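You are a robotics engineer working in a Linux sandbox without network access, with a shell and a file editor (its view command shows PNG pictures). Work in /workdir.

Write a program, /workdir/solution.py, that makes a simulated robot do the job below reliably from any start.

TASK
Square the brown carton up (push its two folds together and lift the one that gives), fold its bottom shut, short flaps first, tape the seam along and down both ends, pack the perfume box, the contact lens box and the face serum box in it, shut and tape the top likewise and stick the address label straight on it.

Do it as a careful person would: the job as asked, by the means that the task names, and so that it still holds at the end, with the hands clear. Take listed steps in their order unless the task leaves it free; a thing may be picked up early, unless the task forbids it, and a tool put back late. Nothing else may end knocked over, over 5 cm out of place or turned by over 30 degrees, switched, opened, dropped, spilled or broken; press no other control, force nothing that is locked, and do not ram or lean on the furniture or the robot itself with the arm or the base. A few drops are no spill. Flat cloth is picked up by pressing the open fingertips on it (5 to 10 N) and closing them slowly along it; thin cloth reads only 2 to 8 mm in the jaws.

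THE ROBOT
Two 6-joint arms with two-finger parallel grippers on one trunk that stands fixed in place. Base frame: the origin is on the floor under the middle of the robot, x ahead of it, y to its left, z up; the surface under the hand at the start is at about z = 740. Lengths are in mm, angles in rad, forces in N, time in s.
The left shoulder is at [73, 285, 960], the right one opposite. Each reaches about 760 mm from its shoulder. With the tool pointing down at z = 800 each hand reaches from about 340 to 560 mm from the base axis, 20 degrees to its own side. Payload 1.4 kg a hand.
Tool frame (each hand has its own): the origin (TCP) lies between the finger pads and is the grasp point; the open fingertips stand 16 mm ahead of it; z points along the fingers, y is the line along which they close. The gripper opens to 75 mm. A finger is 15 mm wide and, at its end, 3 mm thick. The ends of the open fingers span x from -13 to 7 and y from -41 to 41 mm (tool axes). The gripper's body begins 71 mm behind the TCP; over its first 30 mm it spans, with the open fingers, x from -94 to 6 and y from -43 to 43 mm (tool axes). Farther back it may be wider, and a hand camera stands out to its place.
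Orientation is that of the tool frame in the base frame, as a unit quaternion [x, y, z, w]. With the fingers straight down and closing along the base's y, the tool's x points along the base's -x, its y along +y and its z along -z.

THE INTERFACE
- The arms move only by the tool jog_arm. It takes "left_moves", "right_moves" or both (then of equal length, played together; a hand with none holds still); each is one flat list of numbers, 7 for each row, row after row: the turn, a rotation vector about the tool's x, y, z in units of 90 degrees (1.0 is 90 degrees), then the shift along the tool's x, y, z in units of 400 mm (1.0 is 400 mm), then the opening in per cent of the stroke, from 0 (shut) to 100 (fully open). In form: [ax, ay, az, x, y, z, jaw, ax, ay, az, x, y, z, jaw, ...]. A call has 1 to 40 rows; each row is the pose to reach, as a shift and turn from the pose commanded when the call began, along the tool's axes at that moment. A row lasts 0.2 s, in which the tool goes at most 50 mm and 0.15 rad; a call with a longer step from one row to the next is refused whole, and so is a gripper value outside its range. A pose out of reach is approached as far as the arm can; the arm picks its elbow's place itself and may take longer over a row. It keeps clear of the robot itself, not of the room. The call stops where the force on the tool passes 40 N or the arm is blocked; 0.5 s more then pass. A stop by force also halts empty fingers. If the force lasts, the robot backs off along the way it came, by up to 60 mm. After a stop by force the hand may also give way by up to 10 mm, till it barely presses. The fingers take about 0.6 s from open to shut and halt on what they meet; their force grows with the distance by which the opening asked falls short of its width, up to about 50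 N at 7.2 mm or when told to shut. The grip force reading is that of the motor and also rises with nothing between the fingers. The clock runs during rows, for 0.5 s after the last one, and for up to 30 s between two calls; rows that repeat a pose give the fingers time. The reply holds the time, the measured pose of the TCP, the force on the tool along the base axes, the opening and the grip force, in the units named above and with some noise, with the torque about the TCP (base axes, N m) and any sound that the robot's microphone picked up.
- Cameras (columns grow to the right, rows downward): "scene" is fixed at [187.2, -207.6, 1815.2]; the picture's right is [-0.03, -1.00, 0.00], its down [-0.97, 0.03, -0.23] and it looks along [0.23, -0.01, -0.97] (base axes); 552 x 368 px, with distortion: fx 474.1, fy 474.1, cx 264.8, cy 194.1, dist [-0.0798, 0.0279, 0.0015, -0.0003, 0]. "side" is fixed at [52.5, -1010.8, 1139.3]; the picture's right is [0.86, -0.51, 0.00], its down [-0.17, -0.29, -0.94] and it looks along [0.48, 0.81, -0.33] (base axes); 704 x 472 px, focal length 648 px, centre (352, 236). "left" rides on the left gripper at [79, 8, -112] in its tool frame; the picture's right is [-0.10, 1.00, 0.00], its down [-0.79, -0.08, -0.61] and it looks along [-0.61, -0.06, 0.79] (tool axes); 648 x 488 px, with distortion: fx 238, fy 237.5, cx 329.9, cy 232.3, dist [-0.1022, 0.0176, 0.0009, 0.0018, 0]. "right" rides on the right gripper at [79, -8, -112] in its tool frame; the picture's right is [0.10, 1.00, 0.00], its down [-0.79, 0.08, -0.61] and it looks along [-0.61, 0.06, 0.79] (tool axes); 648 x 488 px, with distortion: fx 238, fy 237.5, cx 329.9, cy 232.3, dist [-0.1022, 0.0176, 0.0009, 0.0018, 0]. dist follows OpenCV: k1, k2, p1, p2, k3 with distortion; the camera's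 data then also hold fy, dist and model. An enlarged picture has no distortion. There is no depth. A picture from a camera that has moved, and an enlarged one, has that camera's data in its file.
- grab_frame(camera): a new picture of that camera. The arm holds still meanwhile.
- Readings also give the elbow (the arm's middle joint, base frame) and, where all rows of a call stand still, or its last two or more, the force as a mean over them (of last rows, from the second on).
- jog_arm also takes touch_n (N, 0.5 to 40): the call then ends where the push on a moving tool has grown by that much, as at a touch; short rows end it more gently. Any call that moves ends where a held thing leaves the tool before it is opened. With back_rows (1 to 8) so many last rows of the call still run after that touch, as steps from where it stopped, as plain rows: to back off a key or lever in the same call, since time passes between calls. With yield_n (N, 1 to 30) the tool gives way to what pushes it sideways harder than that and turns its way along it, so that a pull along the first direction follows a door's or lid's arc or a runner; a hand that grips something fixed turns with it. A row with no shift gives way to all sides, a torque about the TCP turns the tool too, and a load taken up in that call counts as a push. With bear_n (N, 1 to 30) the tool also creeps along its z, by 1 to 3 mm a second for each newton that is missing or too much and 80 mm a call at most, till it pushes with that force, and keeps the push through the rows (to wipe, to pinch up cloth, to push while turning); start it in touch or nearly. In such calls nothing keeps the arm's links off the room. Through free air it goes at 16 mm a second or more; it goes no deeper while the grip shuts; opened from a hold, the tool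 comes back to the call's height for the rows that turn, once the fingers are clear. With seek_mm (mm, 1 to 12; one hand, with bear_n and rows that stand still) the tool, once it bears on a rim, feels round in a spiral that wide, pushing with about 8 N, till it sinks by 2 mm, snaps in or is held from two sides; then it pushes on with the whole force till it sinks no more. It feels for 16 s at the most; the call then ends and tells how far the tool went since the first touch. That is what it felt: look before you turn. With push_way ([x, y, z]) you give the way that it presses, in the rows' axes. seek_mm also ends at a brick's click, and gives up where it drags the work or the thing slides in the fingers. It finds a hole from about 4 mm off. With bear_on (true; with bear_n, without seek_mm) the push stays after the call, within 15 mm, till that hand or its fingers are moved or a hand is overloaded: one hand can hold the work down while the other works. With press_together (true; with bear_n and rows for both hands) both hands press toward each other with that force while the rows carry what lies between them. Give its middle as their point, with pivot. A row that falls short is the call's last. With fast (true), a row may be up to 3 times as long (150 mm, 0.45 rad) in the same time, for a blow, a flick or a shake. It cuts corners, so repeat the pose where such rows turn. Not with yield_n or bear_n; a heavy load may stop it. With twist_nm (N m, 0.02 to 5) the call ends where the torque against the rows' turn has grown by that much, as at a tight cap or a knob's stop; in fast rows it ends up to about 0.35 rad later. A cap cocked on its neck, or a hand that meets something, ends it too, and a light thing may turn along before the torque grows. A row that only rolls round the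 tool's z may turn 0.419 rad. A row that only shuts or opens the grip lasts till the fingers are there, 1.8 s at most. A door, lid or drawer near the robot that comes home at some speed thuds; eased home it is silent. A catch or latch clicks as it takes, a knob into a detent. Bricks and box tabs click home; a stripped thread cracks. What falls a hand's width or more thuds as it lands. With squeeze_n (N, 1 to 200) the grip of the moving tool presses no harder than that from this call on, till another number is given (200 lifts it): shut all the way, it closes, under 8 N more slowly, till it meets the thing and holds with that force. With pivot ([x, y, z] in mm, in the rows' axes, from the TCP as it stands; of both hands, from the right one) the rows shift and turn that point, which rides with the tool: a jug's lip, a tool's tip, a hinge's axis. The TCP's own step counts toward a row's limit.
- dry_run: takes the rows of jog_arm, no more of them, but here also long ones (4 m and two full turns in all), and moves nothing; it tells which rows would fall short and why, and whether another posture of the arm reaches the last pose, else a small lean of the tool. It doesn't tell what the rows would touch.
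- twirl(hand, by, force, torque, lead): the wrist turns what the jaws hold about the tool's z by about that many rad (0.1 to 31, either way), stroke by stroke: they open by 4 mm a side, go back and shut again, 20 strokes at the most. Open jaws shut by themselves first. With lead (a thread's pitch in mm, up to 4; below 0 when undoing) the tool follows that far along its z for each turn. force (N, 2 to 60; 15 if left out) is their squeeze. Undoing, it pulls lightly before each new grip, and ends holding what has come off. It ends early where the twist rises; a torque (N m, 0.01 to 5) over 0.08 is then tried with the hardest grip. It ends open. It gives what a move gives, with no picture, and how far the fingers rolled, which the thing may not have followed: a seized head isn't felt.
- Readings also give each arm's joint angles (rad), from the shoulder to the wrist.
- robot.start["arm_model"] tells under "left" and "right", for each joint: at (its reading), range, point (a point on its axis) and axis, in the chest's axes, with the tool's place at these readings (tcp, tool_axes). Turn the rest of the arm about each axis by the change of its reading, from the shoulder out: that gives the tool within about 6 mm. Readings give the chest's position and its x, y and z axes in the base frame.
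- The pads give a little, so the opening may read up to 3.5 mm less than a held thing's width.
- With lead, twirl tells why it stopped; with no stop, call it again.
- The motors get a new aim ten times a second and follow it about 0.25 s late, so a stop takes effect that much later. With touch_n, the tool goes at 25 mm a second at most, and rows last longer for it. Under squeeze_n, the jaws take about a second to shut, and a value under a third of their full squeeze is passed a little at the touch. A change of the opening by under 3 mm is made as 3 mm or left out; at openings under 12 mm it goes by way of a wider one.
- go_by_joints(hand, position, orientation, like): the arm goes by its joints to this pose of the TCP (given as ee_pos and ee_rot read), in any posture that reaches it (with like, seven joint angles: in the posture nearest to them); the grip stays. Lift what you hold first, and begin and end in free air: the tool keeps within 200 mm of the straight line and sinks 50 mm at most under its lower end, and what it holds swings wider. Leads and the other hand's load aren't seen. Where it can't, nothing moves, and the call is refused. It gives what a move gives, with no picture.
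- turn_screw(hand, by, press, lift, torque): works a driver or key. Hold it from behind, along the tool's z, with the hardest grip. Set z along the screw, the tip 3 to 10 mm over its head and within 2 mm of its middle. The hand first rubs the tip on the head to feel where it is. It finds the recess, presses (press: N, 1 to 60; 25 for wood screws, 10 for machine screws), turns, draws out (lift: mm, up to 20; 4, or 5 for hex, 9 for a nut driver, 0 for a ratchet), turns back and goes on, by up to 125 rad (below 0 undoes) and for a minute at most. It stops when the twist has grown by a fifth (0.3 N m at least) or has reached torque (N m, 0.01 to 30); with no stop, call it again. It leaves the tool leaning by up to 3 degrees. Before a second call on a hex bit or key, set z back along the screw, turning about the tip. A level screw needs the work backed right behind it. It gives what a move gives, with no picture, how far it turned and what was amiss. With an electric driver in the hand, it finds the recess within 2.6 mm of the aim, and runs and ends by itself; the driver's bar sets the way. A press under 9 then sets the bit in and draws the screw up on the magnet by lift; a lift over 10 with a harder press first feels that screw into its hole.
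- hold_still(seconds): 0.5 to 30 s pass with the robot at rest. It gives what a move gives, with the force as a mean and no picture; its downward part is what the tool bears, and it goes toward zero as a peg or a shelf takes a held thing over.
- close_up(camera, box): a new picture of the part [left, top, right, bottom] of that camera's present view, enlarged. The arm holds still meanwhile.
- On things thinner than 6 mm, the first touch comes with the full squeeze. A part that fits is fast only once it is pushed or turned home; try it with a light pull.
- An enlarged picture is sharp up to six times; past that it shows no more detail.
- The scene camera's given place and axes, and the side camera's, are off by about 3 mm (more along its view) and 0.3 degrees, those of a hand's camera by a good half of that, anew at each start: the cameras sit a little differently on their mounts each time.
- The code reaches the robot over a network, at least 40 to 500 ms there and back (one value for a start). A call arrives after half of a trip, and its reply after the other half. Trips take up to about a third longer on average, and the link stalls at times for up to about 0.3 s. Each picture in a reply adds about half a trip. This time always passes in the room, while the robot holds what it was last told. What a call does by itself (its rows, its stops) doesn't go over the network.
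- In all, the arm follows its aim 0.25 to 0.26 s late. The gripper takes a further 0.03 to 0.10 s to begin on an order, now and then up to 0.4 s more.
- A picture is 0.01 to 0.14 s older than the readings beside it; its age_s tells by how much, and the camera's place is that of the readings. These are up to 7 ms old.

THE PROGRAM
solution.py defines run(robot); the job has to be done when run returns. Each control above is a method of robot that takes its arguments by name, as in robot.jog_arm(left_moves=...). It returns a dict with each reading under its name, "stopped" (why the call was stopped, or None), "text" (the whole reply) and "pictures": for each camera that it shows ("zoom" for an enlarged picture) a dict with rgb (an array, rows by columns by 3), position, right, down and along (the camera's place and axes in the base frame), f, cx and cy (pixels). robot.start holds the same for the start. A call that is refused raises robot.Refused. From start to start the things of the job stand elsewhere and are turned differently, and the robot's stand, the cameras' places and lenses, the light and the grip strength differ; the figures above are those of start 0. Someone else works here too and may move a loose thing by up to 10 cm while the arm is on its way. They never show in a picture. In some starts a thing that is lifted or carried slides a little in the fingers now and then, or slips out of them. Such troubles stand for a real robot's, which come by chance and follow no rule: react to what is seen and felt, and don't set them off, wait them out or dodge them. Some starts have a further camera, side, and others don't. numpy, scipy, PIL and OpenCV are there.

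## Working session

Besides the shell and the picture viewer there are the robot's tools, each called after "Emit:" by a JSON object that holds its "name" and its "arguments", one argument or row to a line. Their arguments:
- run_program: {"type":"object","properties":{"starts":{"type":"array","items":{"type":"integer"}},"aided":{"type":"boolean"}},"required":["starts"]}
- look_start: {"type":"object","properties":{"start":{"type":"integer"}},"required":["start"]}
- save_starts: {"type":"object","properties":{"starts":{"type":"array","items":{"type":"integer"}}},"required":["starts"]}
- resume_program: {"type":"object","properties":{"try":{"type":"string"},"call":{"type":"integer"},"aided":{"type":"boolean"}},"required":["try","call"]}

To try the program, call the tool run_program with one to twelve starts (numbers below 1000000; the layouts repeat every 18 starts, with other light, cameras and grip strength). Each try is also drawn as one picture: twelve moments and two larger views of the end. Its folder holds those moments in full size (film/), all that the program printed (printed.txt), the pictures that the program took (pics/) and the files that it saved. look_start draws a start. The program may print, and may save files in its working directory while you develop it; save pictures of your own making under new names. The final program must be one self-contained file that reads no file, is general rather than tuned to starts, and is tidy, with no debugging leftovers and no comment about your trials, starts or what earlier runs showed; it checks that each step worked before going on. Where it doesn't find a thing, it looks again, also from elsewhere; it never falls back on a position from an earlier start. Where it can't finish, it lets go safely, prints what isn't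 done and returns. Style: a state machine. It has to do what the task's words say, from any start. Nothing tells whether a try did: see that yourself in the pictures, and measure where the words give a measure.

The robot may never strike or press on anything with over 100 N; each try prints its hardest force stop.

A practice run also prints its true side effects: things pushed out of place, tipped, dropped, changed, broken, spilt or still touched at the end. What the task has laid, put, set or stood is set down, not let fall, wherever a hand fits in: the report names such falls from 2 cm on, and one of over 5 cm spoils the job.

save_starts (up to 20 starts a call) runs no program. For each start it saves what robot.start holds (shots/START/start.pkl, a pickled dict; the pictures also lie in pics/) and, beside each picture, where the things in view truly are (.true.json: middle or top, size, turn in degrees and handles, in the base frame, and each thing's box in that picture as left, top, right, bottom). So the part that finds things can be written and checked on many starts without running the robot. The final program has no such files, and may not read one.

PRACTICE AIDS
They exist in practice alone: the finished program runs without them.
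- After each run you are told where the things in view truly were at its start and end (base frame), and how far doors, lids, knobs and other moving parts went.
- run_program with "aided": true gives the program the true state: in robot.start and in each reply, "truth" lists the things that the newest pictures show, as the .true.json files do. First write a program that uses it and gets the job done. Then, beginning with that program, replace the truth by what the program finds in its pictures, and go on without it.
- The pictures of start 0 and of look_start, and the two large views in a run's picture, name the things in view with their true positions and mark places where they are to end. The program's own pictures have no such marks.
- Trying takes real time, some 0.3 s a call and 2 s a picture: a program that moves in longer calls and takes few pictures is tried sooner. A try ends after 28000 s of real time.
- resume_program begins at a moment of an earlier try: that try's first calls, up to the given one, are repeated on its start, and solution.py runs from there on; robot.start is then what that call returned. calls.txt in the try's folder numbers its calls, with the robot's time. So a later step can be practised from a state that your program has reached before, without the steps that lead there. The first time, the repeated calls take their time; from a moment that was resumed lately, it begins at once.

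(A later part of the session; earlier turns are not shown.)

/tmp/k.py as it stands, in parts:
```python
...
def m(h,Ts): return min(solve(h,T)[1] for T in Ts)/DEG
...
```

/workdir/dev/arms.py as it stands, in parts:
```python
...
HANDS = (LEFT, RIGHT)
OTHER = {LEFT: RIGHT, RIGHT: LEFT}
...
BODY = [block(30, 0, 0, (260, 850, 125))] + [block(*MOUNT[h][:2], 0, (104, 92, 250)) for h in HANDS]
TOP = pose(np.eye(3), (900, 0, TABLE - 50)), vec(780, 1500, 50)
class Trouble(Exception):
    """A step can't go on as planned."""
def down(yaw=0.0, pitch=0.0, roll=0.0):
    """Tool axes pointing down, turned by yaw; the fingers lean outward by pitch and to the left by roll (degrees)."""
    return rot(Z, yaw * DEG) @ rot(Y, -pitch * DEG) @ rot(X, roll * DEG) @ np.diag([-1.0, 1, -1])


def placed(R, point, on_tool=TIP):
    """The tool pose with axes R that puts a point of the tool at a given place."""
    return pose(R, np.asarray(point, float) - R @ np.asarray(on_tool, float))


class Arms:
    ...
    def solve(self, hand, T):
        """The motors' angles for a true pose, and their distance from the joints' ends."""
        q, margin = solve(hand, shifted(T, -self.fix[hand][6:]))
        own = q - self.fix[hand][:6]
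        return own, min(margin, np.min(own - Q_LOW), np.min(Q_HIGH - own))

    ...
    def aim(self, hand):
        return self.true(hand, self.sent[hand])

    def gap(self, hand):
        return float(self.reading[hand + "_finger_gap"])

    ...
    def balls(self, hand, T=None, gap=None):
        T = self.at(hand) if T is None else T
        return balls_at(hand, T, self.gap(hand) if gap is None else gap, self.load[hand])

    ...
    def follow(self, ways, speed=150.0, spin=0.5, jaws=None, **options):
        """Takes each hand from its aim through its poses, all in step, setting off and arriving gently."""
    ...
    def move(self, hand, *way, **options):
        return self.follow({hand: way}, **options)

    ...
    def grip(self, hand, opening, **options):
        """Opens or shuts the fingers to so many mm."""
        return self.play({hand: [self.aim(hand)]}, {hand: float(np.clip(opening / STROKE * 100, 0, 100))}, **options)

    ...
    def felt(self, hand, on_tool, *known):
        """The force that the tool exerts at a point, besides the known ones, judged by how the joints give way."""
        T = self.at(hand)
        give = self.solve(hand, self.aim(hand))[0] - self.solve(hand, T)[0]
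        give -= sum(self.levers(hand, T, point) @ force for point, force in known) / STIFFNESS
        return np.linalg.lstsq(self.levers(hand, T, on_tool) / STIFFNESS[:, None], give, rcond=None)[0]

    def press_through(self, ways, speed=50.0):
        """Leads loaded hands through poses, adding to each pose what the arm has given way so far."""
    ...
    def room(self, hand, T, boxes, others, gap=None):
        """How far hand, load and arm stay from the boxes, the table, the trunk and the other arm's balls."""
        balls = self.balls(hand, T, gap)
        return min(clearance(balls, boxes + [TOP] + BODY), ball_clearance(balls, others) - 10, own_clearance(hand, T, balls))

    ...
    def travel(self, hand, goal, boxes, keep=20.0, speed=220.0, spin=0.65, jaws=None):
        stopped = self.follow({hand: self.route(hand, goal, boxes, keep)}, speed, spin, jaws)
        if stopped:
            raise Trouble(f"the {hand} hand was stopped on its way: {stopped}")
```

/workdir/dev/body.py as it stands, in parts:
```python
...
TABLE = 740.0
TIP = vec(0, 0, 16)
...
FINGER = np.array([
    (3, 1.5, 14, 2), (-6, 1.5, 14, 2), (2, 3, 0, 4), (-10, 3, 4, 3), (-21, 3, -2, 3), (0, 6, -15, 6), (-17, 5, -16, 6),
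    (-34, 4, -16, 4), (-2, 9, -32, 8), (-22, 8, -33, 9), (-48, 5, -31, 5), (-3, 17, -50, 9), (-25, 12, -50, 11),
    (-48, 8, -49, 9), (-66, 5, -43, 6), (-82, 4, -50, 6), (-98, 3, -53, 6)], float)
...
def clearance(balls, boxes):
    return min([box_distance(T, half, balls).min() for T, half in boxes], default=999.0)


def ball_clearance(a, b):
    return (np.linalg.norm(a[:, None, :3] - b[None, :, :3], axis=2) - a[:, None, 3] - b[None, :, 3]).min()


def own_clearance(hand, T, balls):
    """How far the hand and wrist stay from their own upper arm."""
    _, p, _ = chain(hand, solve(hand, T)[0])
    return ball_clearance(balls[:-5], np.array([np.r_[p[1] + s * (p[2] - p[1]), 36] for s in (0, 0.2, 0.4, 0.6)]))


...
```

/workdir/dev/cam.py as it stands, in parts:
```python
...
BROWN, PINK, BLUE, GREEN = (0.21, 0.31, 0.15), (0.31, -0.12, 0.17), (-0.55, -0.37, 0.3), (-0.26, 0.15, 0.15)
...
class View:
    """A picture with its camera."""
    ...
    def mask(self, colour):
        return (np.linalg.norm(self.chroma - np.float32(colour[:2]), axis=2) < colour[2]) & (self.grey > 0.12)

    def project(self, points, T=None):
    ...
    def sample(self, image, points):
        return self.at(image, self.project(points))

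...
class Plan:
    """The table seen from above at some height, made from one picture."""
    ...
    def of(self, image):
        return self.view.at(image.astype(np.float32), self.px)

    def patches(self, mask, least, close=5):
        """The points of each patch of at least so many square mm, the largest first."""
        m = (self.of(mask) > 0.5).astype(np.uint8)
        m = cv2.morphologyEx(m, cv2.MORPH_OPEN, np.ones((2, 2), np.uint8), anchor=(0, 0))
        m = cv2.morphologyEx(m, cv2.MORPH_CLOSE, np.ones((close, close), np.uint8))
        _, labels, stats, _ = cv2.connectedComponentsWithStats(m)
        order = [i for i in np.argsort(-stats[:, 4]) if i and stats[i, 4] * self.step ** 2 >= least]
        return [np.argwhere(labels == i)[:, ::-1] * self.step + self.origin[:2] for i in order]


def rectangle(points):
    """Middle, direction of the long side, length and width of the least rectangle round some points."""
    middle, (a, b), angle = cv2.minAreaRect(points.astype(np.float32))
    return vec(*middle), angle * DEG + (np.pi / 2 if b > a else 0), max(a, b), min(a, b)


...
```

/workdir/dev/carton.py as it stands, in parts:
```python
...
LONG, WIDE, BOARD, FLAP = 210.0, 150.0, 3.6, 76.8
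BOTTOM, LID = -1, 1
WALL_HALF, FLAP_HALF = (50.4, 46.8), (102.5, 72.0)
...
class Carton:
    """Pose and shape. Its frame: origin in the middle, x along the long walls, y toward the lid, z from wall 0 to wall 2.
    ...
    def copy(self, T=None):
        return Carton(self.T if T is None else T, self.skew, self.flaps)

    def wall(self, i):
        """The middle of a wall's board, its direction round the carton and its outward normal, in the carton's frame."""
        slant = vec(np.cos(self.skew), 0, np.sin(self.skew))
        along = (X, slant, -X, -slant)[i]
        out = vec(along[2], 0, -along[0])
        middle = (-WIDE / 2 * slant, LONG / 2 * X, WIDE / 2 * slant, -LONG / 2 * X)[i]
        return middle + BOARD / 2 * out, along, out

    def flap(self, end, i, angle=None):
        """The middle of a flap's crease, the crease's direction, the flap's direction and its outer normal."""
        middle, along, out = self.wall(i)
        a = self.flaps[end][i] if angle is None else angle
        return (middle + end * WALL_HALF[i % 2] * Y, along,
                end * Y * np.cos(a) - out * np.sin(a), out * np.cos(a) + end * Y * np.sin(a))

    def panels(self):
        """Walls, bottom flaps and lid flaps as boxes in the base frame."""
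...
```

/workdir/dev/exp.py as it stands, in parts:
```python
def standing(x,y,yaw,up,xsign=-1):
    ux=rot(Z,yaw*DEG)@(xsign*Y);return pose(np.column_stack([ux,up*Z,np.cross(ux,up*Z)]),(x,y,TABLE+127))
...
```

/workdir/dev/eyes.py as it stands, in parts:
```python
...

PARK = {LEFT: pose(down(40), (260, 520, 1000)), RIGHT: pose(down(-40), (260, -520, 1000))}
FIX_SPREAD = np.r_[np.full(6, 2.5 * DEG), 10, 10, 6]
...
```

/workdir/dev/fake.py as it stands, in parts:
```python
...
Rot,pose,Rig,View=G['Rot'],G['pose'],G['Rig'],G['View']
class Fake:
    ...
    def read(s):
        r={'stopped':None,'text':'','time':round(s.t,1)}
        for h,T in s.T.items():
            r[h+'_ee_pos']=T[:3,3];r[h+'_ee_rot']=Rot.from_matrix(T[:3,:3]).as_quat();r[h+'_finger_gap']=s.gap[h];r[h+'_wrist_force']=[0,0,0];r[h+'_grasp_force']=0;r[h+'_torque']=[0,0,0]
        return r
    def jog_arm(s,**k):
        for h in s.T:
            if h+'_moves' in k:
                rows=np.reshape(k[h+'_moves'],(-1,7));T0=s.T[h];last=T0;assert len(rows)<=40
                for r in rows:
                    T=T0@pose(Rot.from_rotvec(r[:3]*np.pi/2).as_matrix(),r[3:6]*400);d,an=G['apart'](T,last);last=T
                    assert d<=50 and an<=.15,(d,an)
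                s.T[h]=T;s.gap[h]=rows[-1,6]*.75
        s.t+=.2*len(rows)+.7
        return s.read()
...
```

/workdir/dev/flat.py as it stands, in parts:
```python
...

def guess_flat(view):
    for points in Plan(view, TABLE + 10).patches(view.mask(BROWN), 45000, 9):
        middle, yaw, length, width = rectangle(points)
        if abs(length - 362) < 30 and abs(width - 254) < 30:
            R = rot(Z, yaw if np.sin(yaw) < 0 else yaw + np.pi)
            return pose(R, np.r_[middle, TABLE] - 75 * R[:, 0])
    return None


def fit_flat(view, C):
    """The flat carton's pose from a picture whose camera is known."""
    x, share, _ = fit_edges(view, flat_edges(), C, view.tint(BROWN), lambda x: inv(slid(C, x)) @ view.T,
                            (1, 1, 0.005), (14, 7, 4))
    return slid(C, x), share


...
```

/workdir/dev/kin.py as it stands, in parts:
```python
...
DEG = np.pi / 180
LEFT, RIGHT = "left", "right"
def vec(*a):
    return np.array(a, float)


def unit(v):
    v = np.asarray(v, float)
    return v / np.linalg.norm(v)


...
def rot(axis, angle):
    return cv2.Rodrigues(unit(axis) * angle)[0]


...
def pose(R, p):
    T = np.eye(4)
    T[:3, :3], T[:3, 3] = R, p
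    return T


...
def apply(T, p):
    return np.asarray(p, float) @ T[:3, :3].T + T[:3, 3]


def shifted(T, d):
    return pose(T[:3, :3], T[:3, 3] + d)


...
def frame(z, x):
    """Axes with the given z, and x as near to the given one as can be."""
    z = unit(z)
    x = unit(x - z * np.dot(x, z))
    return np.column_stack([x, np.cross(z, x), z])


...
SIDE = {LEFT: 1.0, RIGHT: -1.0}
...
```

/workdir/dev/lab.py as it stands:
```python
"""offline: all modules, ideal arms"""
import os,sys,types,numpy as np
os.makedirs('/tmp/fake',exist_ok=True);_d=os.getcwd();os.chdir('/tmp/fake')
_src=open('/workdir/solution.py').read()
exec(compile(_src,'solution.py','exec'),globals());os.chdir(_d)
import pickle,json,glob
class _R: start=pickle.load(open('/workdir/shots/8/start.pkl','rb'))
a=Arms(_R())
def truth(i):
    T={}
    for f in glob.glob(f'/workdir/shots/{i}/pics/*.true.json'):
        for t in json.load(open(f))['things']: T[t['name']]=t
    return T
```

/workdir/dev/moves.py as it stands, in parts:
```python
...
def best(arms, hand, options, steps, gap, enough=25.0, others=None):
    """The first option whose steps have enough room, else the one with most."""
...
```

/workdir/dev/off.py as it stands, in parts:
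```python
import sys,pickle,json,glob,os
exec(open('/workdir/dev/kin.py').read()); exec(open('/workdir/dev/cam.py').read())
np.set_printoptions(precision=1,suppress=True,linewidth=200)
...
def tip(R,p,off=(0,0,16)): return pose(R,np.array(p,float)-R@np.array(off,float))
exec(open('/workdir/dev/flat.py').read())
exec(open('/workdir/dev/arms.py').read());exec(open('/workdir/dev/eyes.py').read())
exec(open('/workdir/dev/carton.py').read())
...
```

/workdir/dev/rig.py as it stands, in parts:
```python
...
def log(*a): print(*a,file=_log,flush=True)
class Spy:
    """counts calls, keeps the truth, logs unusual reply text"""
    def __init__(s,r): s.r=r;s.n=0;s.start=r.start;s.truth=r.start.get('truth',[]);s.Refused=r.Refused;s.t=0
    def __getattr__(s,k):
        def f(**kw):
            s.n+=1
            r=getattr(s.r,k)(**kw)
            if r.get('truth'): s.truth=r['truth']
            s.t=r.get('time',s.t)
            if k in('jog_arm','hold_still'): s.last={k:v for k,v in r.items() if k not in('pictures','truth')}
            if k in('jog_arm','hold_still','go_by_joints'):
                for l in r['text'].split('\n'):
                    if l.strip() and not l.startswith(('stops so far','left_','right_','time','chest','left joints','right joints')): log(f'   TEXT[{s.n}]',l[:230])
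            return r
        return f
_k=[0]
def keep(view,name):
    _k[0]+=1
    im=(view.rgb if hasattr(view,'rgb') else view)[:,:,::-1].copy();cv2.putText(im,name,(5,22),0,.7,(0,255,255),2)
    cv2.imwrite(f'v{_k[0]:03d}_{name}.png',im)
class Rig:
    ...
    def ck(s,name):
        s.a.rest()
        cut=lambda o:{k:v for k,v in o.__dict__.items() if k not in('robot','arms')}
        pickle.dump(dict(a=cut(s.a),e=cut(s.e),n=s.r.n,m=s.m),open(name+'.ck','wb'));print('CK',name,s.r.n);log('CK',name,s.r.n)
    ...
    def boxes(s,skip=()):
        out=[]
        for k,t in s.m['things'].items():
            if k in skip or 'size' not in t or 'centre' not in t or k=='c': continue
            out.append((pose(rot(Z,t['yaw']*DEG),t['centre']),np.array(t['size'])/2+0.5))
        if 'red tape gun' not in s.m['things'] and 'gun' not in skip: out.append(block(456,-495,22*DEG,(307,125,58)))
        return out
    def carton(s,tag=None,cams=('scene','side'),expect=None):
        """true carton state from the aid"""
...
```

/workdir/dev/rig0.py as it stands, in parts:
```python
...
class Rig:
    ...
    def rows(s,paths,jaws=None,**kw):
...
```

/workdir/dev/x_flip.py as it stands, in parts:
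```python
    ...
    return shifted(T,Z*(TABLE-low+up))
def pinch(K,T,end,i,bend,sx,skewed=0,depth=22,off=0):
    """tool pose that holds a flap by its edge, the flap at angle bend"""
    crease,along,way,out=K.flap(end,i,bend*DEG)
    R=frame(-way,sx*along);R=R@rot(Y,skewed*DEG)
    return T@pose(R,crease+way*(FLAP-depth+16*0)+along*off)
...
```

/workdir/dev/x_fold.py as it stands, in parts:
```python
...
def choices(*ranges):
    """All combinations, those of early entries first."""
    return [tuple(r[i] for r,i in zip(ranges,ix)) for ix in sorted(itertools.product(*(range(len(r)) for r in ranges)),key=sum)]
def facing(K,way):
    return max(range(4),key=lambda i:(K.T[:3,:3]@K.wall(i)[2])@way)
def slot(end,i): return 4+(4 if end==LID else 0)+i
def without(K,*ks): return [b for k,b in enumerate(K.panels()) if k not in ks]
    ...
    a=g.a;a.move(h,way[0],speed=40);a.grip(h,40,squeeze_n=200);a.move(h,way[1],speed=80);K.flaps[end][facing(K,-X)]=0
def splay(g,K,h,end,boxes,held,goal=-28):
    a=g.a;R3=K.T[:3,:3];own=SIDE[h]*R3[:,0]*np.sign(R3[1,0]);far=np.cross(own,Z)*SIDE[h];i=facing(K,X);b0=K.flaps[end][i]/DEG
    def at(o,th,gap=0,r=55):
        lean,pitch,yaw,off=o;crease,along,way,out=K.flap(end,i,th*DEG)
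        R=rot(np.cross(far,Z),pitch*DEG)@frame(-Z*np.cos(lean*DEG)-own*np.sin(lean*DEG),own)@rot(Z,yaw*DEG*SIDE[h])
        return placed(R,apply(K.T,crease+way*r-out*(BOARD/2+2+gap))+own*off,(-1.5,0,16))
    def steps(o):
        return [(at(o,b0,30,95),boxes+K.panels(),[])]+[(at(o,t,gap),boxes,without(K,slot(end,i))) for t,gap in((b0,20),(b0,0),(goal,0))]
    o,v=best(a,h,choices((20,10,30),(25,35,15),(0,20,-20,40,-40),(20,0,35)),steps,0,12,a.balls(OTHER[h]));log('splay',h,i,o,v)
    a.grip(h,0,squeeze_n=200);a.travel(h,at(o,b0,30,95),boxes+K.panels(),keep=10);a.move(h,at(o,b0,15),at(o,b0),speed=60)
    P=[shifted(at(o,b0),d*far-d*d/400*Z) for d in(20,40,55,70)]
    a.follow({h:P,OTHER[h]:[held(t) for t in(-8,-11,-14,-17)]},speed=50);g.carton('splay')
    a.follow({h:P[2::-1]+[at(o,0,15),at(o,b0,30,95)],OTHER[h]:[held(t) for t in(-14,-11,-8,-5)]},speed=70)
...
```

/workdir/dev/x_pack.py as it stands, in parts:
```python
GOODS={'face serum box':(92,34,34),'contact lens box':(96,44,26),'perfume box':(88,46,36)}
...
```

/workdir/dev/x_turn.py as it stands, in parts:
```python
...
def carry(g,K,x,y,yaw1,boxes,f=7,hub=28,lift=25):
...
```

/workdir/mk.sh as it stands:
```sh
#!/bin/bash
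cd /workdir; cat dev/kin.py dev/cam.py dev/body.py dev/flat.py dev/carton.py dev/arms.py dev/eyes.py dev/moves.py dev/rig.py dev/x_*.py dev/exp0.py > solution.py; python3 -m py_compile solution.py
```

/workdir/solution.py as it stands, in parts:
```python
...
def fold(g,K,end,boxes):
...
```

```bash
cd /workdir
python3 - <<'E'
import re
s=open('/workdir/dev/cam.py').read()
s=s.replace('''def rectangle(points):''','''    def match(self, parts, yaws):
        """The best place for a pattern of parts: (mask, corners in the pattern's frame, weight).

        Returns the pattern's pose on the table and the weighted shares of the parts that their masks cover.
        """
        images = [self.of(mask) for mask, _, _ in parts]
        reach = int(max(np.abs(corners).max() for _, corners, _ in parts) * 1.42 / self.step) + 1
        top, found = -np.inf, None
        for yaw in yaws:
            R, total = rot(Z, yaw + 1e-9), 0
            for image, (_, corners, weight) in zip(images, parts):
                kernel = np.zeros((2 * reach + 1,) * 2, np.float32)
                cv2.fillPoly(kernel, [((corners @ R[:2, :2].T / self.step + reach) * 16).astype(np.int32)], 1, shift=4)
                total = total + cv2.filter2D(image, -1, kernel * (weight / kernel.sum()), borderType=cv2.BORDER_CONSTANT)
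            row, column = np.unravel_index(total.argmax(), total.shape)
            if total[row, column] > top:
                top, found = total[row, column], pose(R, (*self.origin[:2] + self.step * vec(column, row), TABLE))
        return found, top


def oblong(x0, x1, y0, y1):
    return np.array([(x0, y0), (x1, y0), (x1, y1), (x0, y1)], float)


def disc(x, y, radius):
    turn = np.linspace(0, 2 * np.pi, 32, endpoint=False)
    return np.column_stack([x + radius * np.cos(turn), y + radius * np.sin(turn)])


def rectangle(points):''').replace("for i in order]\n\n\n    def match","for i in order]\n\n    def match")
open('/workdir/dev/cam.py','w').write(s)
s=open('/workdir/dev/flat.py').read()
a=s.index('def guess_flat');b=s.index('def fit_flat')
s=s[:a]+'''def guess_flat(view):
    brown = view.mask(BROWN)
    parts = [(brown, oblong(-106, 256, -126, 126), 2.0), (brown, oblong(-126, 276, -146, 146), -1.29)]
    C, value = Plan(view, TABLE + 10, 4.0).match(parts, np.arange(-180, 0, 3) * DEG)
    return C if value > 0.75 else None


'''+s[b:]
open('/workdir/dev/flat.py','w').write(s)
s=open('/workdir/dev/eyes.py').read()
s=s.replace("PARK = {LEFT: pose(down(40), (260, 520, 1000)), RIGHT: pose(down(-40), (260, -520, 1000))}","PARK = {LEFT: pose(down(72), (160, 600, 975)), RIGHT: pose(down(-72), (160, -600, 975))}")
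open('/workdir/dev/eyes.py','w').write(s)
E
./mk.sh; cat > /tmp/t5.py <<'E'
exec(open('/workdir/dev/lab.py').read())
import time
print([a.solve(h,PARK[h])[1]/DEG for h in HANDS])
def load(f):
    d=json.load(open(f[:-4]+'.json'));d['rgb']=cv2.imread(f)[:,:,::-1];return d
ims=[load('/workdir/runs/055_start18/pics/004_scene.png')]+[pickle.load(open(f'/workdir/runs/055_start{i}/data.pkl','rb'))['scene'][0] for i in range(19,24)]
for d in ims:
    v=View(d);t=time.time();brown=v.mask(BROWN)
    C,val=Plan(v,TABLE+10,4.).match([(brown, oblong(-106, 256, -126, 126), 2.0), (brown, oblong(-126, 276, -146, 146), -1.29)],np.arange(-180,0,3)*DEG)
    print(C[:2,3],np.arctan2(C[1,0],C[0,0])/DEG,val,time.time()-t)
E
python3 /tmp/t5.py
```

```text
[np.float64(10.306242357930714), np.float64(10.306242357930714)]
[ 452. -286.] -74.99999994270422 0.91465443 0.5011980533599854
[ 536. -150.] -71.99999994270422 0.93613744 0.47873783111572266
[ 492. -174.] -74.99999994270422 0.9090222 0.4960947036743164
[488. -86.] -62.999999942704214 0.94077 0.47986555099487305
[396. -62.] -89.9999999427042 0.92791384 0.4808521270751953
[ 488. -194.] -110.99999994270422 0.9351343 0.4938178062438965
```

```bash
cd /workdir; cat > /tmp/t6.py <<'E'
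exec(open('/workdir/dev/lab.py').read())
def U(x,y,yaw,end):
    T=standing(x,y,yaw,1 if end==LID else -1);T[2,3]=TABLE+(52.2 if end==LID else 126)
    K=Carton(T)
    if end==LID: K.flaps[BOTTOM][:]=90*DEG
    return K
def plan_hold(K,h,end):
    i=facing(K,-X);R3=K.T[:3,:3]
    def at(o,bend,back=0):
        lean,b,off,sx=o;crease,along,way,out=K.flap(end,i,bend*DEG)
        own=along*np.sign((R3@along)[1])*SIDE[h]
        z=-way*np.cos(lean*DEG)-own*np.sin(lean*DEG)
        return K.T@placed(frame(z,sx*own),crease+way*(FLAP-32+back)+own*off)
    o,v=best(a,h,choices((35,45,25,55),(-5,),(40,55,25),(1,-1)),lambda o:[(at(o,b,back),[],without(K,slot(end,i))) for b,back in((0,50),(0,0),(-5,0),(-17,0))],40,15)
    return v,a.balls(h,at(o,-5),0)
def plan_splay(K,h,end,others):
    R3=K.T[:3,:3];own=SIDE[h]*R3[:,0]*np.sign(R3[1,0]);far=np.cross(own,Z)*SIDE[h];i=facing(K,X);b0=0
    def at(o,th,gap=0,r=55):
        lean,pitch,yaw,off=o;crease,along,way,out=K.flap(end,i,th*DEG)
        R=rot(np.cross(far,Z),pitch*DEG)@frame(-Z*np.cos(lean*DEG)-own*np.sin(lean*DEG),own)@rot(Z,yaw*DEG*SIDE[h])
        return placed(R,apply(K.T,crease+way*r-out*(BOARD/2+2+gap))+own*off,(-1.5,0,16))
    steps=lambda o:[(at(o,b0,30,95),K.panels(),[])]+[(at(o,t,gap),[],without(K,slot(end,i))) for t,gap in((b0,20),(b0,0),(-28,0))]+[(shifted(at(o,0),70*far-12*Z),[],[])]
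    return best(a,h,choices((20,10,30),(25,35,15),(0,20,-20,40,-40),(20,0,35)),steps,0,12,others)[1]
def plan_short(K,h,end,others):
    R3=K.T[:3,:3];own=SIDE[h]*R3[:,0]*np.sign(R3[1,0]);far=np.cross(own,Z)*SIDE[h];i=facing(K,own);N=K;n=facing(K,-X)
    def at(o,th,gap=0,r=55,s=9):
        l0,l1,pitch,yaw=o;crease,along,way,out=N.flap(end,i,th*DEG);lean=np.interp(th,(0,90,150),(l0,l1,4));s=np.interp(th,(0,60,120),(s,s,20))
        R=rot(np.cross(far,Z),pitch*DEG)@frame(-Z*np.cos(lean*DEG)-own*np.sin(lean*DEG),-far)@rot(Z,yaw*DEG*SIDE[h])
        return placed(R,apply(N.T,crease+way*r+out*(BOARD/2+1.5+gap))+far*(s-WIDE/2),(5,0,16))
    steps=lambda o:[(at(o,0,30,s=20),K.panels(),[])]+[(at(o,t),[],without(N,slot(end,i),slot(end,n),n)) for t in np.linspace(0,150,5)]
    return best(a,h,choices((40,30,50),(25,15,30),(-3,-8,0),(0,8,-8)),steps,0,12,others)[1]
for end in(LID,BOTTOM):
  for yaw in(-10,0,10):
    print('END',end,'yaw',yaw)
    for x in(340,370,400,430):
        s=f'{x}: '
        for y in(-40,-90,-140,-190):
            K=U(x,y,yaw,end);v1,b=plan_hold(K,LEFT,end);v2=plan_splay(K,RIGHT,end,b);v3=plan_short(K,RIGHT,end,b);v4,b=plan_hold(K,RIGHT,end);v5=plan_short(K,LEFT,end,b)
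            s+=' '.join(f'{v:3.0f}' for v in(v1,v2,v3,v4,v5))+' | '
        print(s)
E
python3 /tmp/t6.py
```

```text
END 1 yaw -10
340:  15  12   9  15   9 |  15  12   9  15   9 |  15  12   9  15   9 |  15  12   9  15   9 | 
370:  15  12   9  15   9 |  15  12   9  15   9 |  15  12   9  15   9 |  15  12   9  15   9 | 
400:  15  12   9  15   9 |  15  12   9  15   9 |  15  12   9  15   9 |  15  12   9  15  -5 | 
430:  15  12   9  15   9 |  15  12   9  15   9 |  15  12   9  15   9 |  15  12   9  15 -49 | 
END 1 yaw 0
340:  15  12   9  15   9 |  15  12   9  15   9 |  15  12   9  15   9 |  15  12   9  15   9 | 
370:  15  12   9  15   9 |  15  12   9  15   9 |  15  12   9  15   9 |  15  12   9  15   9 | 
400:  15  12   9  15   9 |  15  12   9  15   9 |  15  12   9  15   9 |  15  12   9  15   8 | 
430:  15  12   9  15   9 |  15  12   9  15   9 |  15  12   9  15   9 |  15  12   9  15 -38 | 
END 1 yaw 10
340:  15  12   9  15   9 |  15  12   9  15   9 |  15  12   9  15   9 |  15  12   9  15   9 | 
370:  15  12   9  15   9 |  15  12   9  15   9 |  15  12   9  15   9 |  15  12   9  15   9 | 
400:  15  12   9  15   9 |  15  12   9  15   9 |  15  12   9  15   9 |  15  12   9  15   9 | 
430:  15  12   9  15   9 |  15  12   9  15   9 |  15  12   9  15   9 |  15  12   9  15   1 | 
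END -1 yaw -10
340:  15  12   9  15   9 |  15  12   9  15   9 |  15  12   9  15   9 |  15  12   9  15   9 | 
370:  15  12   9  15   9 |  15  12   9  15   9 |  15  12   9  15   9 |  15  12   9  15  -2 | 
400:  15  12   9  15   9 |  15  12   9  15   9 |  15  12   9  15   9 |  15  12   9  15 -47 | 
430:  15  12   9  15   9 |  15  12   9  15   9 |  15  12   9  15 -35 |  15  12   9  15 -65 | 
END -1 yaw 0
340:  15  12   9  15   9 |  15  12   9  15   9 |  15  12   9  15   9 |  15  12   7  12   9 | 
370:  15  12   9  15   9 |  15  12   9  15   9 |  15  12   9  15   9 |  15  12   7  13   8 | 
400:  15  12   9  15   9 |  15  12   9  15   9 |  15  12   9  15   9 |  15  12   5  13 -36 | 
430:  15  12   9  15   9 |  15  12   9  15   9 |  15  12   9  15   5 |  15  12   0  11 -54 | 
END -1 yaw 10
340:  15  12   9  15   9 |  15  12   9  15   9 |  15  12   7  12   9 |  15  12  -3   0   9 | 
370:  15  12   9  15   9 |  15  12   9  15   9 |  15  12   4  11   9 |  15  12  -7   1   9 | 
400:  15  12   9  15   9 |  15  12   9  15   9 |  15  12  -1  10   9 |  15  12 -12   0   2 | 
430:  15  12   9  15   9 |  15  12   2  15   9 |  15  12  -9   6   9 |  15  12 -21  -2 -45 | 
```

```bash
cd /workdir; mkdir -p dev/old; cp dev/*.py dev/old/; cat > dev/moves.py <<'E'

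# ---------------------------------------------------------------- choosing postures

Posture = namedtuple("Posture", "spare at")


def choices(*ranges):
    """All combinations, those of early entries first."""
    indices = sorted(product(*(range(len(r)) for r in ranges)), key=sum)
    return [tuple(r[i] for r, i in zip(ranges, index)) for index in indices]


def score(arms, hand, steps, gap, others, enough, beat):
    """The least of reach margin (in half degrees) and clearance (mm) over steps: (pose, boxes to avoid, boxes the tip may touch)."""
    worst = enough
    for T, _, _ in steps:
        worst = min(worst, arms.solve(hand, T)[1] / DEG * 2 - 6)
        if worst <= beat:
            return worst
    for T, avoid, touch in steps:
        balls = arms.balls(hand, T, gap)
        depth = (balls[:, :3] - T[:3, 3]) @ T[:3, 2] + balls[:, 3]
        hind = balls[(depth < -12) | (np.arange(len(balls)) >= 2 * len(FINGER))]
        worst = min(worst, clearance(balls, avoid + BODY), clearance(hind, touch + [TOP]), own_clearance(hand, T, balls))
        if others is not None:
            worst = min(worst, ball_clearance(balls, others) - 10)
        if worst <= beat:
            break
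    return worst


def choose(arms, hand, at, options, steps, gap, enough, others=None):
    """Of the postures at(option, ...), the first whose steps have enough room, else the one with most."""
    top = Posture(-np.inf, None)
    for option in options:
        posture = partial(at, option)
        spare = score(arms, hand, steps(posture), gap, others, enough, top.spare)
        if spare > top.spare:
            top = Posture(spare, posture)
        if spare >= enough:
            break
    return top


def need(posture, what, least=0.0):
    """A posture's poses, if it has room."""
    if posture.spare < least:
        raise Trouble(f"no room to {what}")
    return posture.at


def leaning(away, lean, x):
    """Tool axes pointing down, the hand leaning by so many degrees toward a level direction."""
    return frame(-Z * np.cos(lean * DEG) - away * np.sin(lean * DEG), x)
E
sed -i '1s/^/from collections import namedtuple\nfrom functools import partial\nfrom itertools import product\n\n/' dev/kin.py
cat >> dev/carton.py <<'E'

    def without(self, *flaps):
        """The panels but for some flaps, each given as (end, wall), and walls, each given as (0, wall)."""
        gone = [{0: 0, BOTTOM: 4, LID: 8}[end] + i for end, i in flaps]
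        return [box for k, box in enumerate(self.panels()) if k not in gone]

    @property
    def middle(self):
        return self.T[:3, 3]

    @property
    def left(self):
        """The level direction along the long walls, toward the robot's left."""
        return unit(self.T[:3, 0] * (1, 1, 0)) * np.sign(self.T[1, 0])

    @property
    def far(self):
        return np.cross(self.left, Z)

    @property
    def yaw(self):
        return np.arctan2(self.far[1], self.far[0]) / DEG

    @property
    def upper(self):
        """The end that points up."""
        return LID if self.T[2, 1] > 0 else BOTTOM

    def facing(self, way):
        """The wall that faces that way."""
        return max(range(4), key=lambda i: self.T[:3, :3] @ self.wall(i)[2] @ way)

    def moved(self, x, y, yaw):
        """The same carton at another place on the table."""
        return self.copy(pose(rot(Z, (yaw - self.yaw) * DEG) @ self.T[:3, :3], (x, y, self.T[2, 3])))

    def set_down(self, T=None):
        """The carton turned as T, and resting on the table."""
        T = self.T if T is None else T
        low = min(B[2, 3] - np.abs(B[2, :3]) @ half for B, half in self.copy(T).panels())
        return self.copy(shifted(T, (TABLE - low) * Z))
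E
cat > dev/fold.py <<'E'

# ---------------------------------------------------------------- folding one end

OVERFOLD, ROLLED, GABLE = 150.0, 78.0, 45.0


def hold_posture(arms, K, hand, boxes):
    """A pinch from above on the near long flap; at(bend, back)."""
    end, i = K.upper, K.facing(-K.far)

    def at(option, bend, back=0):
        lean, aside, flip = option
        crease, along, way, _ = K.flap(end, i, bend * DEG)
        own = along * np.sign(K.T[:3, :3] @ along @ K.left) * SIDE[hand]
        z = -way * np.cos(lean * DEG) - own * np.sin(lean * DEG)
        return K.T @ placed(frame(z, flip * own), crease + way * (FLAP - 32 + back) + own * aside)

    def steps(at):
        now = K.flaps[end][i] / DEG
        return [(at(*step), boxes, K.without((end, i))) for step in ((now, 50), (now, 0), (-17, 0))]

    return choose(arms, hand, at, choices((35, 45, 25, 55), (40, 55, 25), (1, -1)), steps, 40, 15)


def splay_posture(arms, K, boxes, others):
    """The right fingertips inside the far long flap; at(gap, radius)."""
    end, i = K.upper, K.facing(K.far)

    def at(option, gap, radius=55):
        lean, pitch, spin, aside = option
        crease, _, way, out = K.flap(end, i)
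        R = rot(K.left, -pitch * DEG) @ leaning(-K.left, lean, -K.left) @ rot(Z, -spin * DEG)
        return placed(R, apply(K.T, crease + way * radius - out * (BOARD / 2 + 2 + gap)) - K.left * aside, (-1.5, 0, 16))

    def steps(at):
        return [(at(30, 95), boxes + K.panels(), []), (at(20), boxes, K.without((end, i))),
                (at(-25), boxes, K.without((end, i))), (at(-70, 43), [], [])]

    options = choices((20, 10, 30), (25, 35, 15), (0, 20, -20, 40, -40), (20, 0, 35))
    return choose(arms, RIGHT, at, options, steps, 0, 12, others)


def short_posture(arms, K, hand, boxes, others):
    """Fingertips on a short flap, close to the held long one; at(bend, gap, inset)."""
    end, own = K.upper, SIDE[hand] * K.left
    i, near = K.facing(own), K.facing(-K.far)
    square = K.copy()
    square.skew = np.pi / 2
    square.T = shifted(K.T, K.T[:3, :3] @ (K.wall(near)[0] - square.wall(near)[0]))

    def at(option, bend, gap=0, inset=9):
        first, last, pitch, spin = option
        crease, _, way, out = square.flap(end, i, bend * DEG)
        lean = np.interp(bend, (0, 90, OVERFOLD), (first, last, 4))
        inset = np.interp(bend, (60, 120), (inset, 20))
        R = rot(K.left, -pitch * DEG) @ leaning(own, lean, -K.far) @ rot(Z, spin * DEG * SIDE[hand])
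        return placed(R, apply(square.T, crease + way * 55 + out * (BOARD / 2 + 1.5 + gap)) + K.far * (inset - WIDE / 2), (5, 0, 16))

    def steps(at):
        rest = square.without((end, i), (end, near), (0, near))
        return [(at(0, 30, 20), boxes + K.panels(), [])] + [(at(b), boxes, rest) for b in np.linspace(0, OVERFOLD, 5)]

    return choose(arms, hand, at, choices((40, 30, 50), (25, 15, 30), (-3, -8, 0), (0, 8, -8)), steps, 0, 8, others)


def corner_posture(arms, K, i, boxes, goal=ROLLED):
    """The left hand's pinch on the corner of a long flap; at(bend, back, carton)."""
    end = K.upper

    def at(lean, bend, back=0, carton=K):
        crease, along, way, _ = K.flap(end, i, bend * DEG)
        own = along * np.sign(K.T[:3, :3] @ along @ K.left)
        R = frame(-way * np.cos(lean * DEG) - own * np.sin(lean * DEG), -way)
        return carton.T @ placed(R, crease + way * 56 + own * (FLAP_HALF[0] - 22), (0, 0, 10 + back))

    def steps(at):
        now, rest = K.flaps[end][i] / DEG, K.without((end, i))
        return ([(at(now, 45), boxes, rest), (at(GABLE, 45), boxes, rest)]
                + [(at(b), boxes, rest) for b in np.linspace(now, goal, 4)])

    return choose(arms, LEFT, at, (75, 68, 82), steps, 4, 4)


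def folding_spare(arms, K, boxes, shorts=True):
    """The least room that the hands have in folding the upper end of a carton that stands there."""
    spare = []
    for hand in HANDS if shorts else ():
        hold = hold_posture(arms, K, hand, boxes)
        others = arms.balls(hand, hold.at(-5), 4)
        spare += [hold.spare - 8, short_posture(arms, K, OTHER[hand], boxes, others).spare - 4]
        if hand == LEFT:
            spare.append(splay_posture(arms, K, boxes, others).spare - 6)
        if min(spare) < -10:
            return min(spare)
    K = K.copy()
    K.flaps[K.upper][[1, 3]] = np.pi / 2
    for way in (-K.far, K.far):
        spare.append(corner_posture(arms, K, K.facing(way), boxes).spare + 2)
        K.flaps[K.upper][K.facing(way)] = GABLE * DEG
    return min(spare)
E
cat > /tmp/t7.py <<'E'
exec(open('/workdir/dev/lab.py').read())
import time
def U(x,y,yaw,end):
    T=standing(x,y,yaw,1 if end==LID else -1);T[2,3]=TABLE+(52.2 if end==LID else 126)
    K=Carton(T)
    if end==LID: K.flaps[BOTTOM][:]=90*DEG
    return K
for end in(LID,BOTTOM):
  for yaw in(-10,0,10):
    print('END',end,'yaw',yaw,end='   ');t=time.time()
    for x in(340,370,400,430):
        print(f'{x}:',' '.join(f'{folding_spare(a,U(x,y,yaw,end),[]):3.0f}' for y in(-60,-100,-140,-170,-200)),end=' | ')
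    print(round(time.time()-t))
E
cat > mk.sh <<'E'
#!/bin/bash
cd /workdir; cat dev/kin.py dev/cam.py dev/body.py dev/flat.py dev/carton.py dev/arms.py dev/eyes.py dev/rig.py dev/x_*.py dev/moves.py dev/fold.py dev/exp0.py > solution.py; python3 -m py_compile solution.py
E
sed -n '/^def best/,$p' dev/old/moves.py > dev/x_best.py; ./mk.sh; python3 /tmp/t7.py
```

```text
END 1 yaw -10   340: -25 -21 -14  -7   0 | 370: -11  -9  -3   3   3 | 400: -22  -1   4   4 -47 | 430: -88  -3   4 -46 -65 | 2
END 1 yaw 0   340: -49 -39 -27 -17  -7 | 370: -35 -28 -17  -8  -1 | 400: -22 -16  -7  -1  -3 | 430:  -9  -5   2   1 -54 | 2
END 1 yaw 10   340: -66 -48 -32 -21 -11 | 370: -51 -37 -24 -14  -4 | 400: -38 -27 -15  -6  -1 | 430: -26 -16  -6  -1 -46 | 2
END -1 yaw -10   340:  -4   4   4   4   1 | 370: -16   1   4   4 -46 | 400: -39  -1   4 -35 -63 | 430: -104  -3 -45 -62 -81 | 3
END -1 yaw 0   340:  -4  -1   4   2  -5 | 370:   3   4   4   1  -5 | 400:   4   4   4  -1 -53 | 430:   4   4   1 -51 -12 | 4
END -1 yaw 10   340: -12  -3  -3  -9 -15 | 370:  -4  -1  -6 -12 -19 | 400:  -1  -3 -11 -18 -25 | 430:  -3 -10 -19 -26 -34 | 4
```

```bash
cd /workdir; cat >> dev/fold.py <<'E'


def pinch(arms, hand, above, on, boxes, opening, squeeze):
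    """Takes the board between the fingers."""
    arms.grip(hand, opening, squeeze_n=200)
    arms.travel(hand, above, boxes, keep=12)
    arms.move(hand, on, speed=70)
    arms.grip(hand, 0, squeeze_n=squeeze)
    note("pinch", hand, arms.gap(hand), arms.miss(hand))
    if not 0.6 < arms.gap(hand) < 6:
        arms.grip(hand, opening, squeeze_n=200)
        arms.move(hand, above, speed=70)
        raise Trouble(f"the {hand} hand didn't get hold of the flap")


def splay(arms, K, hold, boxes):
    """Bends both long flaps outward, so that the short ones pass between them."""
    at = need(splay_posture(arms, K, boxes, arms.balls(LEFT)), "bend the far flap outward")
    arms.grip(RIGHT, 0, squeeze_n=200)
    arms.travel(RIGHT, at(30, 95), boxes + K.panels(), keep=10)
    arms.move(RIGHT, at(15), at(0), speed=60)
    push = [shifted(at(0), d * K.far - d * d / 400 * Z) for d in (20, 40, 55, 70)]
    arms.follow({RIGHT: push, LEFT: [hold(b) for b in (-8, -11, -14, -17)]}, speed=50)
    note("splayed", arms.miss(RIGHT), arms.miss(LEFT))
    arms.follow({RIGHT: push[2::-1] + [at(15), at(30, 95)], LEFT: [hold(b) for b in (-14, -11, -8, -5)]}, speed=70)
    K.flaps[K.upper][K.facing(K.far)] = -2 * DEG


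def fold_short(arms, K, hand, boxes):
    """Pushes a short flap well into the carton and keeps it there, so that it springs back to about level."""
    at = need(short_posture(arms, K, hand, boxes, arms.balls(OTHER[hand])), "fold a short flap")
    i = K.facing(SIDE[hand] * K.left)
    now = min(K.flaps[K.upper][i] / DEG, 70)
    arms.grip(hand, 0, squeeze_n=200)
    arms.travel(hand, at(now, 30, 20), boxes + K.panels(), keep=10)
    for first, last in ((now, 45), (max(now, 45), 90), (90, OVERFOLD)):
        if first < last:
            arms.move(hand, *[at(b) for b in np.linspace(first, last, 5)], speed=50)
            note("short", last, arms.miss(hand), arms.felt(hand, TIP))
    arms.rest(10)
    arms.move(hand, at(130), at(110), at(90), at(70), at(55, 25), speed=60)
    K.flaps[K.upper][i] = 87 * DEG


def fold_shorts(arms, K, hand, boxes):
    """One hand holds the carton by the near long flap while the other folds the short flap on its side."""
    end, near = K.upper, K.facing(-K.far)
    hold = need(hold_posture(arms, K, OTHER[hand], boxes), "hold the carton")
    now = K.flaps[end][near] / DEG
    pinch(arms, OTHER[hand], hold(now, 50), hold(now), boxes + K.panels(), 45, 30)
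    arms.move(OTHER[hand], hold(-5), speed=40)
    K.flaps[end][near] = -5 * DEG
    try:
        if hand == RIGHT:
            splay(arms, K, hold, boxes)
        fold_short(arms, K, hand, boxes)
    finally:
        arms.move(OTHER[hand], hold(-2), speed=40)
        arms.grip(OTHER[hand], 40, squeeze_n=200)
        arms.move(OTHER[hand], hold(-2, 50), speed=80)
        K.flaps[end][near] = -2 * DEG


def fold_long(arms, K, i, boxes):
    """Rolls a long flap down by its corner, so far that it stays half shut."""
    at = need(corner_posture(arms, K, i, boxes), "fold a long flap", -4)
    now = K.flaps[K.upper][i] / DEG
    pinch(arms, LEFT, at(now, 45), at(now), boxes + K.panels(), 30, 35)
    for bend in (12, 24, 36, 48, 60, 70, ROLLED, ROLLED):
        if bend > now:
            arms.press_through({LEFT: [at(bend)]})
            note("long", bend, arms.miss(LEFT), arms.miss(LEFT, at(bend)))
    arms.rest(8)
    arms.press_through({LEFT: [at(65), at(55), at(48)]})
    arms.move(LEFT, at(GABLE), speed=40)
    arms.grip(LEFT, 22, squeeze_n=200)
    arms.move(LEFT, at(GABLE, 45), speed=60)
    K.flaps[K.upper][i] = GABLE * DEG
E
python3 - <<'E'
s=open('/workdir/dev/arms.py').read()
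s=s.replace('''    def gap(self, hand):''','''    def miss(self, hand, T=None):
        """How far the fingertips are from where they are aimed, or from where they would be with the tool at T."""
        return apply(self.at(hand), TIP) - apply(self.aim(hand) if T is None else T, TIP)

    def gap(self, hand):''')
open('/workdir/dev/arms.py','w').write(s)
s=open('/workdir/dev/rig.py').read()
s=s.replace("class Spy:","def note(*a): log('  .',*[np.round(x,1) if isinstance(x,(float,np.floating)) else x for x in a])\nclass Spy:")
s+='''    def sample(s,tag,hands=()):
        """scene zoom + truth for the perception data set"""
        K=s.carton(tag);lens=s.e.lens['scene'];p=K.middle+30*Z;m=lens.project(p);half=190*lens.f[0]/np.linalg.norm(lens.T[:3,3]-p)*vec(1.3,1)
        pics={'scene':s.r.close_up(camera='scene',box=[int(v) for v in np.r_[np.maximum(m-half,0),np.minimum(m+half,lens.size)]])['pictures']['zoom']}
        for h in hands: pics[h]=s.r.grab_frame(camera=h)['pictures'][h]
        _k[0]+=1;keep(pics['scene']['rgb'],tag)
        pickle.dump(dict(pics=pics,K=(K.T,K.skew,K.flaps),white=s.e.white,tools={h:(s.a.at(h),s.a.gap(h),s.a.load[h]) for h in HANDS},mount=s.e.mount),open(f's{_k[0]:03d}_{tag}.pkl','wb'))
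        return K
'''
open('/workdir/dev/rig.py','w').write(s)
s=open('/workdir/dev/fake.py').read()
s=s.replace("t=time.time()","Rig.sample=lambda s,*a,**k:s.m['K']\nt=time.time()")
s=s.replace("s.gap[h]=rows[-1,6]*.75","s.gap[h]=max(rows[-1,6]*.75,2 if k.get('squeeze_n',200)<200 else 0)")
open('/workdir/dev/fake.py','w').write(s)
E
sed -i 's/^def splay(/def splay_(/; s/^def pinch(/def pinch_(/' dev/x_fold.py dev/x_flip.py
cat > dev/exp0.py <<'E'
def run(robot):
    g=Rig(robot,('054','p'));a=g.a;K=g.sample('start');boxes=g.boxes(tuple(GOODS))
    def park(*hs):
        for h in hs: a.travel(h,PARK[h],boxes+K.panels())
    K=carry(g,K,385,-150,-10,boxes);park(*HANDS);K=g.sample('placed')
    fold_shorts(a,K,RIGHT,boxes);park(*HANDS);K=g.sample('short1')
    fold_shorts(a,K,LEFT,boxes);park(*HANDS);K=g.sample('short2');g.ck('s')
    fold_long(a,K,K.facing(-X),boxes);K=g.sample('long1',[LEFT])
    fold_long(a,K,K.facing(X),boxes);park(LEFT);K=g.sample('long2');g.ck('h')
E
./mk.sh; python3 dev/fake.py | sed 's/np.float64//g; s/array//g' | grep -v '^  \. \(long\|short\)'
```

```text
carry left (48, 15) 9
carry right (48, 0) 9
  . pinch left 2.0 [ 0. -0. -0.]
  . splayed [ 0. -0.  0.] [ 0. -0.  0.]
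  . pinch right 2.0 [ 0.  0. -0.]
  . pinch left 2.0 [ 0.  0. -0.]
  . pinch left 2.0 [-0.  0. -0.]

cpu 1.3 sim 206
```

Emit:
{"name": "resume_program", "arguments": {
  "try": "054_start8",
  "call": 601,
  "aided": true
}}

```text
start 8: the program crashed; ended at 928 s after 71 calls; force stops 1, the hardest at 40 N; side effects: lp carton left top is still touched; lp carton front top is still touched; picture: runs/056_start8/film.png
truly, at the start (base frame, mm): brown carton middle [340.0, -108.0, 742.0], turned -79.0 degrees; perfume box middle [357.0, 194.0, 758.0], turned 119.0 degrees; brown carton inside top [296.0, -117.0, 818.0], turned -79.0 degrees; contact lens box middle [272.0, 184.0, 753.0], turned 95.0 degrees; face serum box middle [526.0, 264.0, 757.0], turned -100.0 degrees; address label middle [535.0, 101.0, 815.0], turned -118.0 degrees; brown carton left wall middle [334.0, -79.0, 748.0], turned to 2.0 degrees (shut 90.0, open 0.0); brown carton left bottom flap middle [251.0, -96.0, 748.0], turned to 0.0 degrees (shut 90.0, open 0.0); brown carton front bottom flap middle [253.0, -126.0, 742.0], turned to 0.0 degrees (shut 90.0, open 0.0); brown carton left top flap middle [417.0, -62.0, 748.0], turned to 0.0 degrees (shut 90.0, open 0.0); brown carton back wall middle [370.0, -255.0, 751.0], turned to 178.0 degrees (shut 90.0, open 0.0); brown carton front top flap middle [427.0, -91.0, 742.0], turned to 0.0 degrees (shut 90.0, open 0.0); brown carton back bottom flap middle [283.0, -273.0, 751.0], turned to 0.0 degrees (shut 90.0, open 0.0); brown carton right wall middle [376.0, -285.0, 744.0], turned to 2.0 degrees (shut 90.0, open 0.0); brown carton right bottom flap middle [293.0, -302.0, 744.0], turned to -0.0 degrees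 (shut 90.0, open 0.0); brown carton back top flap middle [457.0, -238.0, 751.0], turned to 0.0 degrees (shut 90.0, open 0.0)
truly, at the end (base frame, mm): brown carton middle [469.0, -152.0, 792.0], turned -96.0 degrees; perfume box middle [403.0, -150.0, 771.0], turned -99.0 degrees; brown carton inside top [388.0, -143.0, 755.0], turned -96.0 degrees; contact lens box middle [341.0, -148.0, 773.0], turned 87.0 degrees; face serum box middle [446.0, -152.0, 766.0], turned -96.0 degrees; address label middle [535.0, 101.0, 815.0], turned -118.0 degrees; brown carton left top flap middle [406.0, -78.0, 851.0], turned to 82.9 degrees (shut 90.0, open 0.0); brown carton front top flap middle [505.0, -155.0, 865.0], turned to -48.5 degrees (shut 90.0, open 0.0); brown carton back top flap middle [321.0, -140.0, 896.0], turned to -6.4 degrees (shut 90.0, open 0.0); brown carton right top flap middle [389.0, -214.0, 848.0], turned to 87.7 degrees (shut 90.0, open 0.0); brown carton left wall middle [403.0, -39.0, 800.0], turned to 88.5 degrees (shut 90.0, open 0.0); brown carton back wall middle [316.0, -140.0, 808.0], turned to 91.5 degrees (shut 90.0, open 0.0); brown carton left bottom flap middle [395.0, -77.0, 753.0], turned to 89.7 degrees (shut 90.0, open 0.0); brown carton front bottom flap middle [426.0, -147.0, 745.0], turned to 90.0 degrees (shut 90.0, open 0.0); brown carton back bottom flap middle [349.0, -143.0, 753.0], turned to 90.0 degrees (shut 90.0, open 0.0); brown carton right wall middle [381.0, -252.0, 800.0], turned to 88.5 degrees (shut 90.0, open 0.0)
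truly, parts that move: brown carton left wall turns from 90 (shut) to 0 (open) degrees: 2 at the start, 2 to 88.6 on the way, 88.5 at the end; brown carton left bottom flap turns from 90 (shut) to 0 (open) degrees: 0 at the start, 0 to 90 on the way, 89.7 at the end; brown carton front bottom flap turns from 90 (shut) to 0 (open) degrees: 0 at the start, 0 to 90.2 on the way, 90 at the end; brown carton left top flap turns from 90 (shut) to 0 (open) degrees: 0 at the start, -0.1 to 137.5 on the way, 82.9 at the end; brown carton back wall turns from 90 (shut) to 0 (open) degrees: 178 at the start, 91.5 to 178 on the way, 91.5 at the end; brown carton front top flap turns from 90 (shut) to 0 (open) degrees: 0 at the start, -48.5 to 8.7 on the way, -48.5 at the end; brown carton back bottom flap turns from 90 (shut) to 0 (open) degrees: 0 at the start, 0 to 90.3 on the way, 90 at the end; brown carton right wall turns from 90 (shut) to 0 (open) degrees: 2 at the start, 2 to 88.5 on the way, 88.5 at the end
solution.py:958: UserWarning: Optimal rotation is not uniquely or poorly defined for the given sets of vectors.
  A,B=(np.array(x,float) for x in zip(*P));R=Rot.align_vectors(B-B.mean(0),A-A.mean(0))[0].as_matrix()
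CK s 670
Traceback (most recent call last):
  File "solution.py", line 1550, in run
    fold_long(a,K,K.facing(-X),boxes);K=g.sample('long1',[LEFT])
    ~~~~~~~~~^^^^^^^^^^^^^^^^^^^^^^^^
  File "solution.py", line 1532, in fold_long
    pinch(arms, LEFT, at(now, 45), at(now), boxes + K.panels(), 30, 35)
    ~~~~~^^^^^^^^^^^^^^^^^^^^^^^^^^^^^^^^^^^^^^^^^^^^^^^^^^^^^^^^^^^^^^
  File "solution.py", line 1470, in pinch
    arms.travel(hand, above, boxes, keep=12)
    ~~~~~~~~~~~^^^^^^^^^^^^^^^^^^^^^^^^^^^^^
  File "solution.py", line 756, in travel
    raise Trouble(f"the {hand} hand was stopped on its way: {stopped}")
<run_path>.Trouble: the left hand was stopped on its way: stopped in row 33 (left hand): the force on the tool passed its limit at 40 N (the readings are from after the stop); the commanded pose is now the measured one
```

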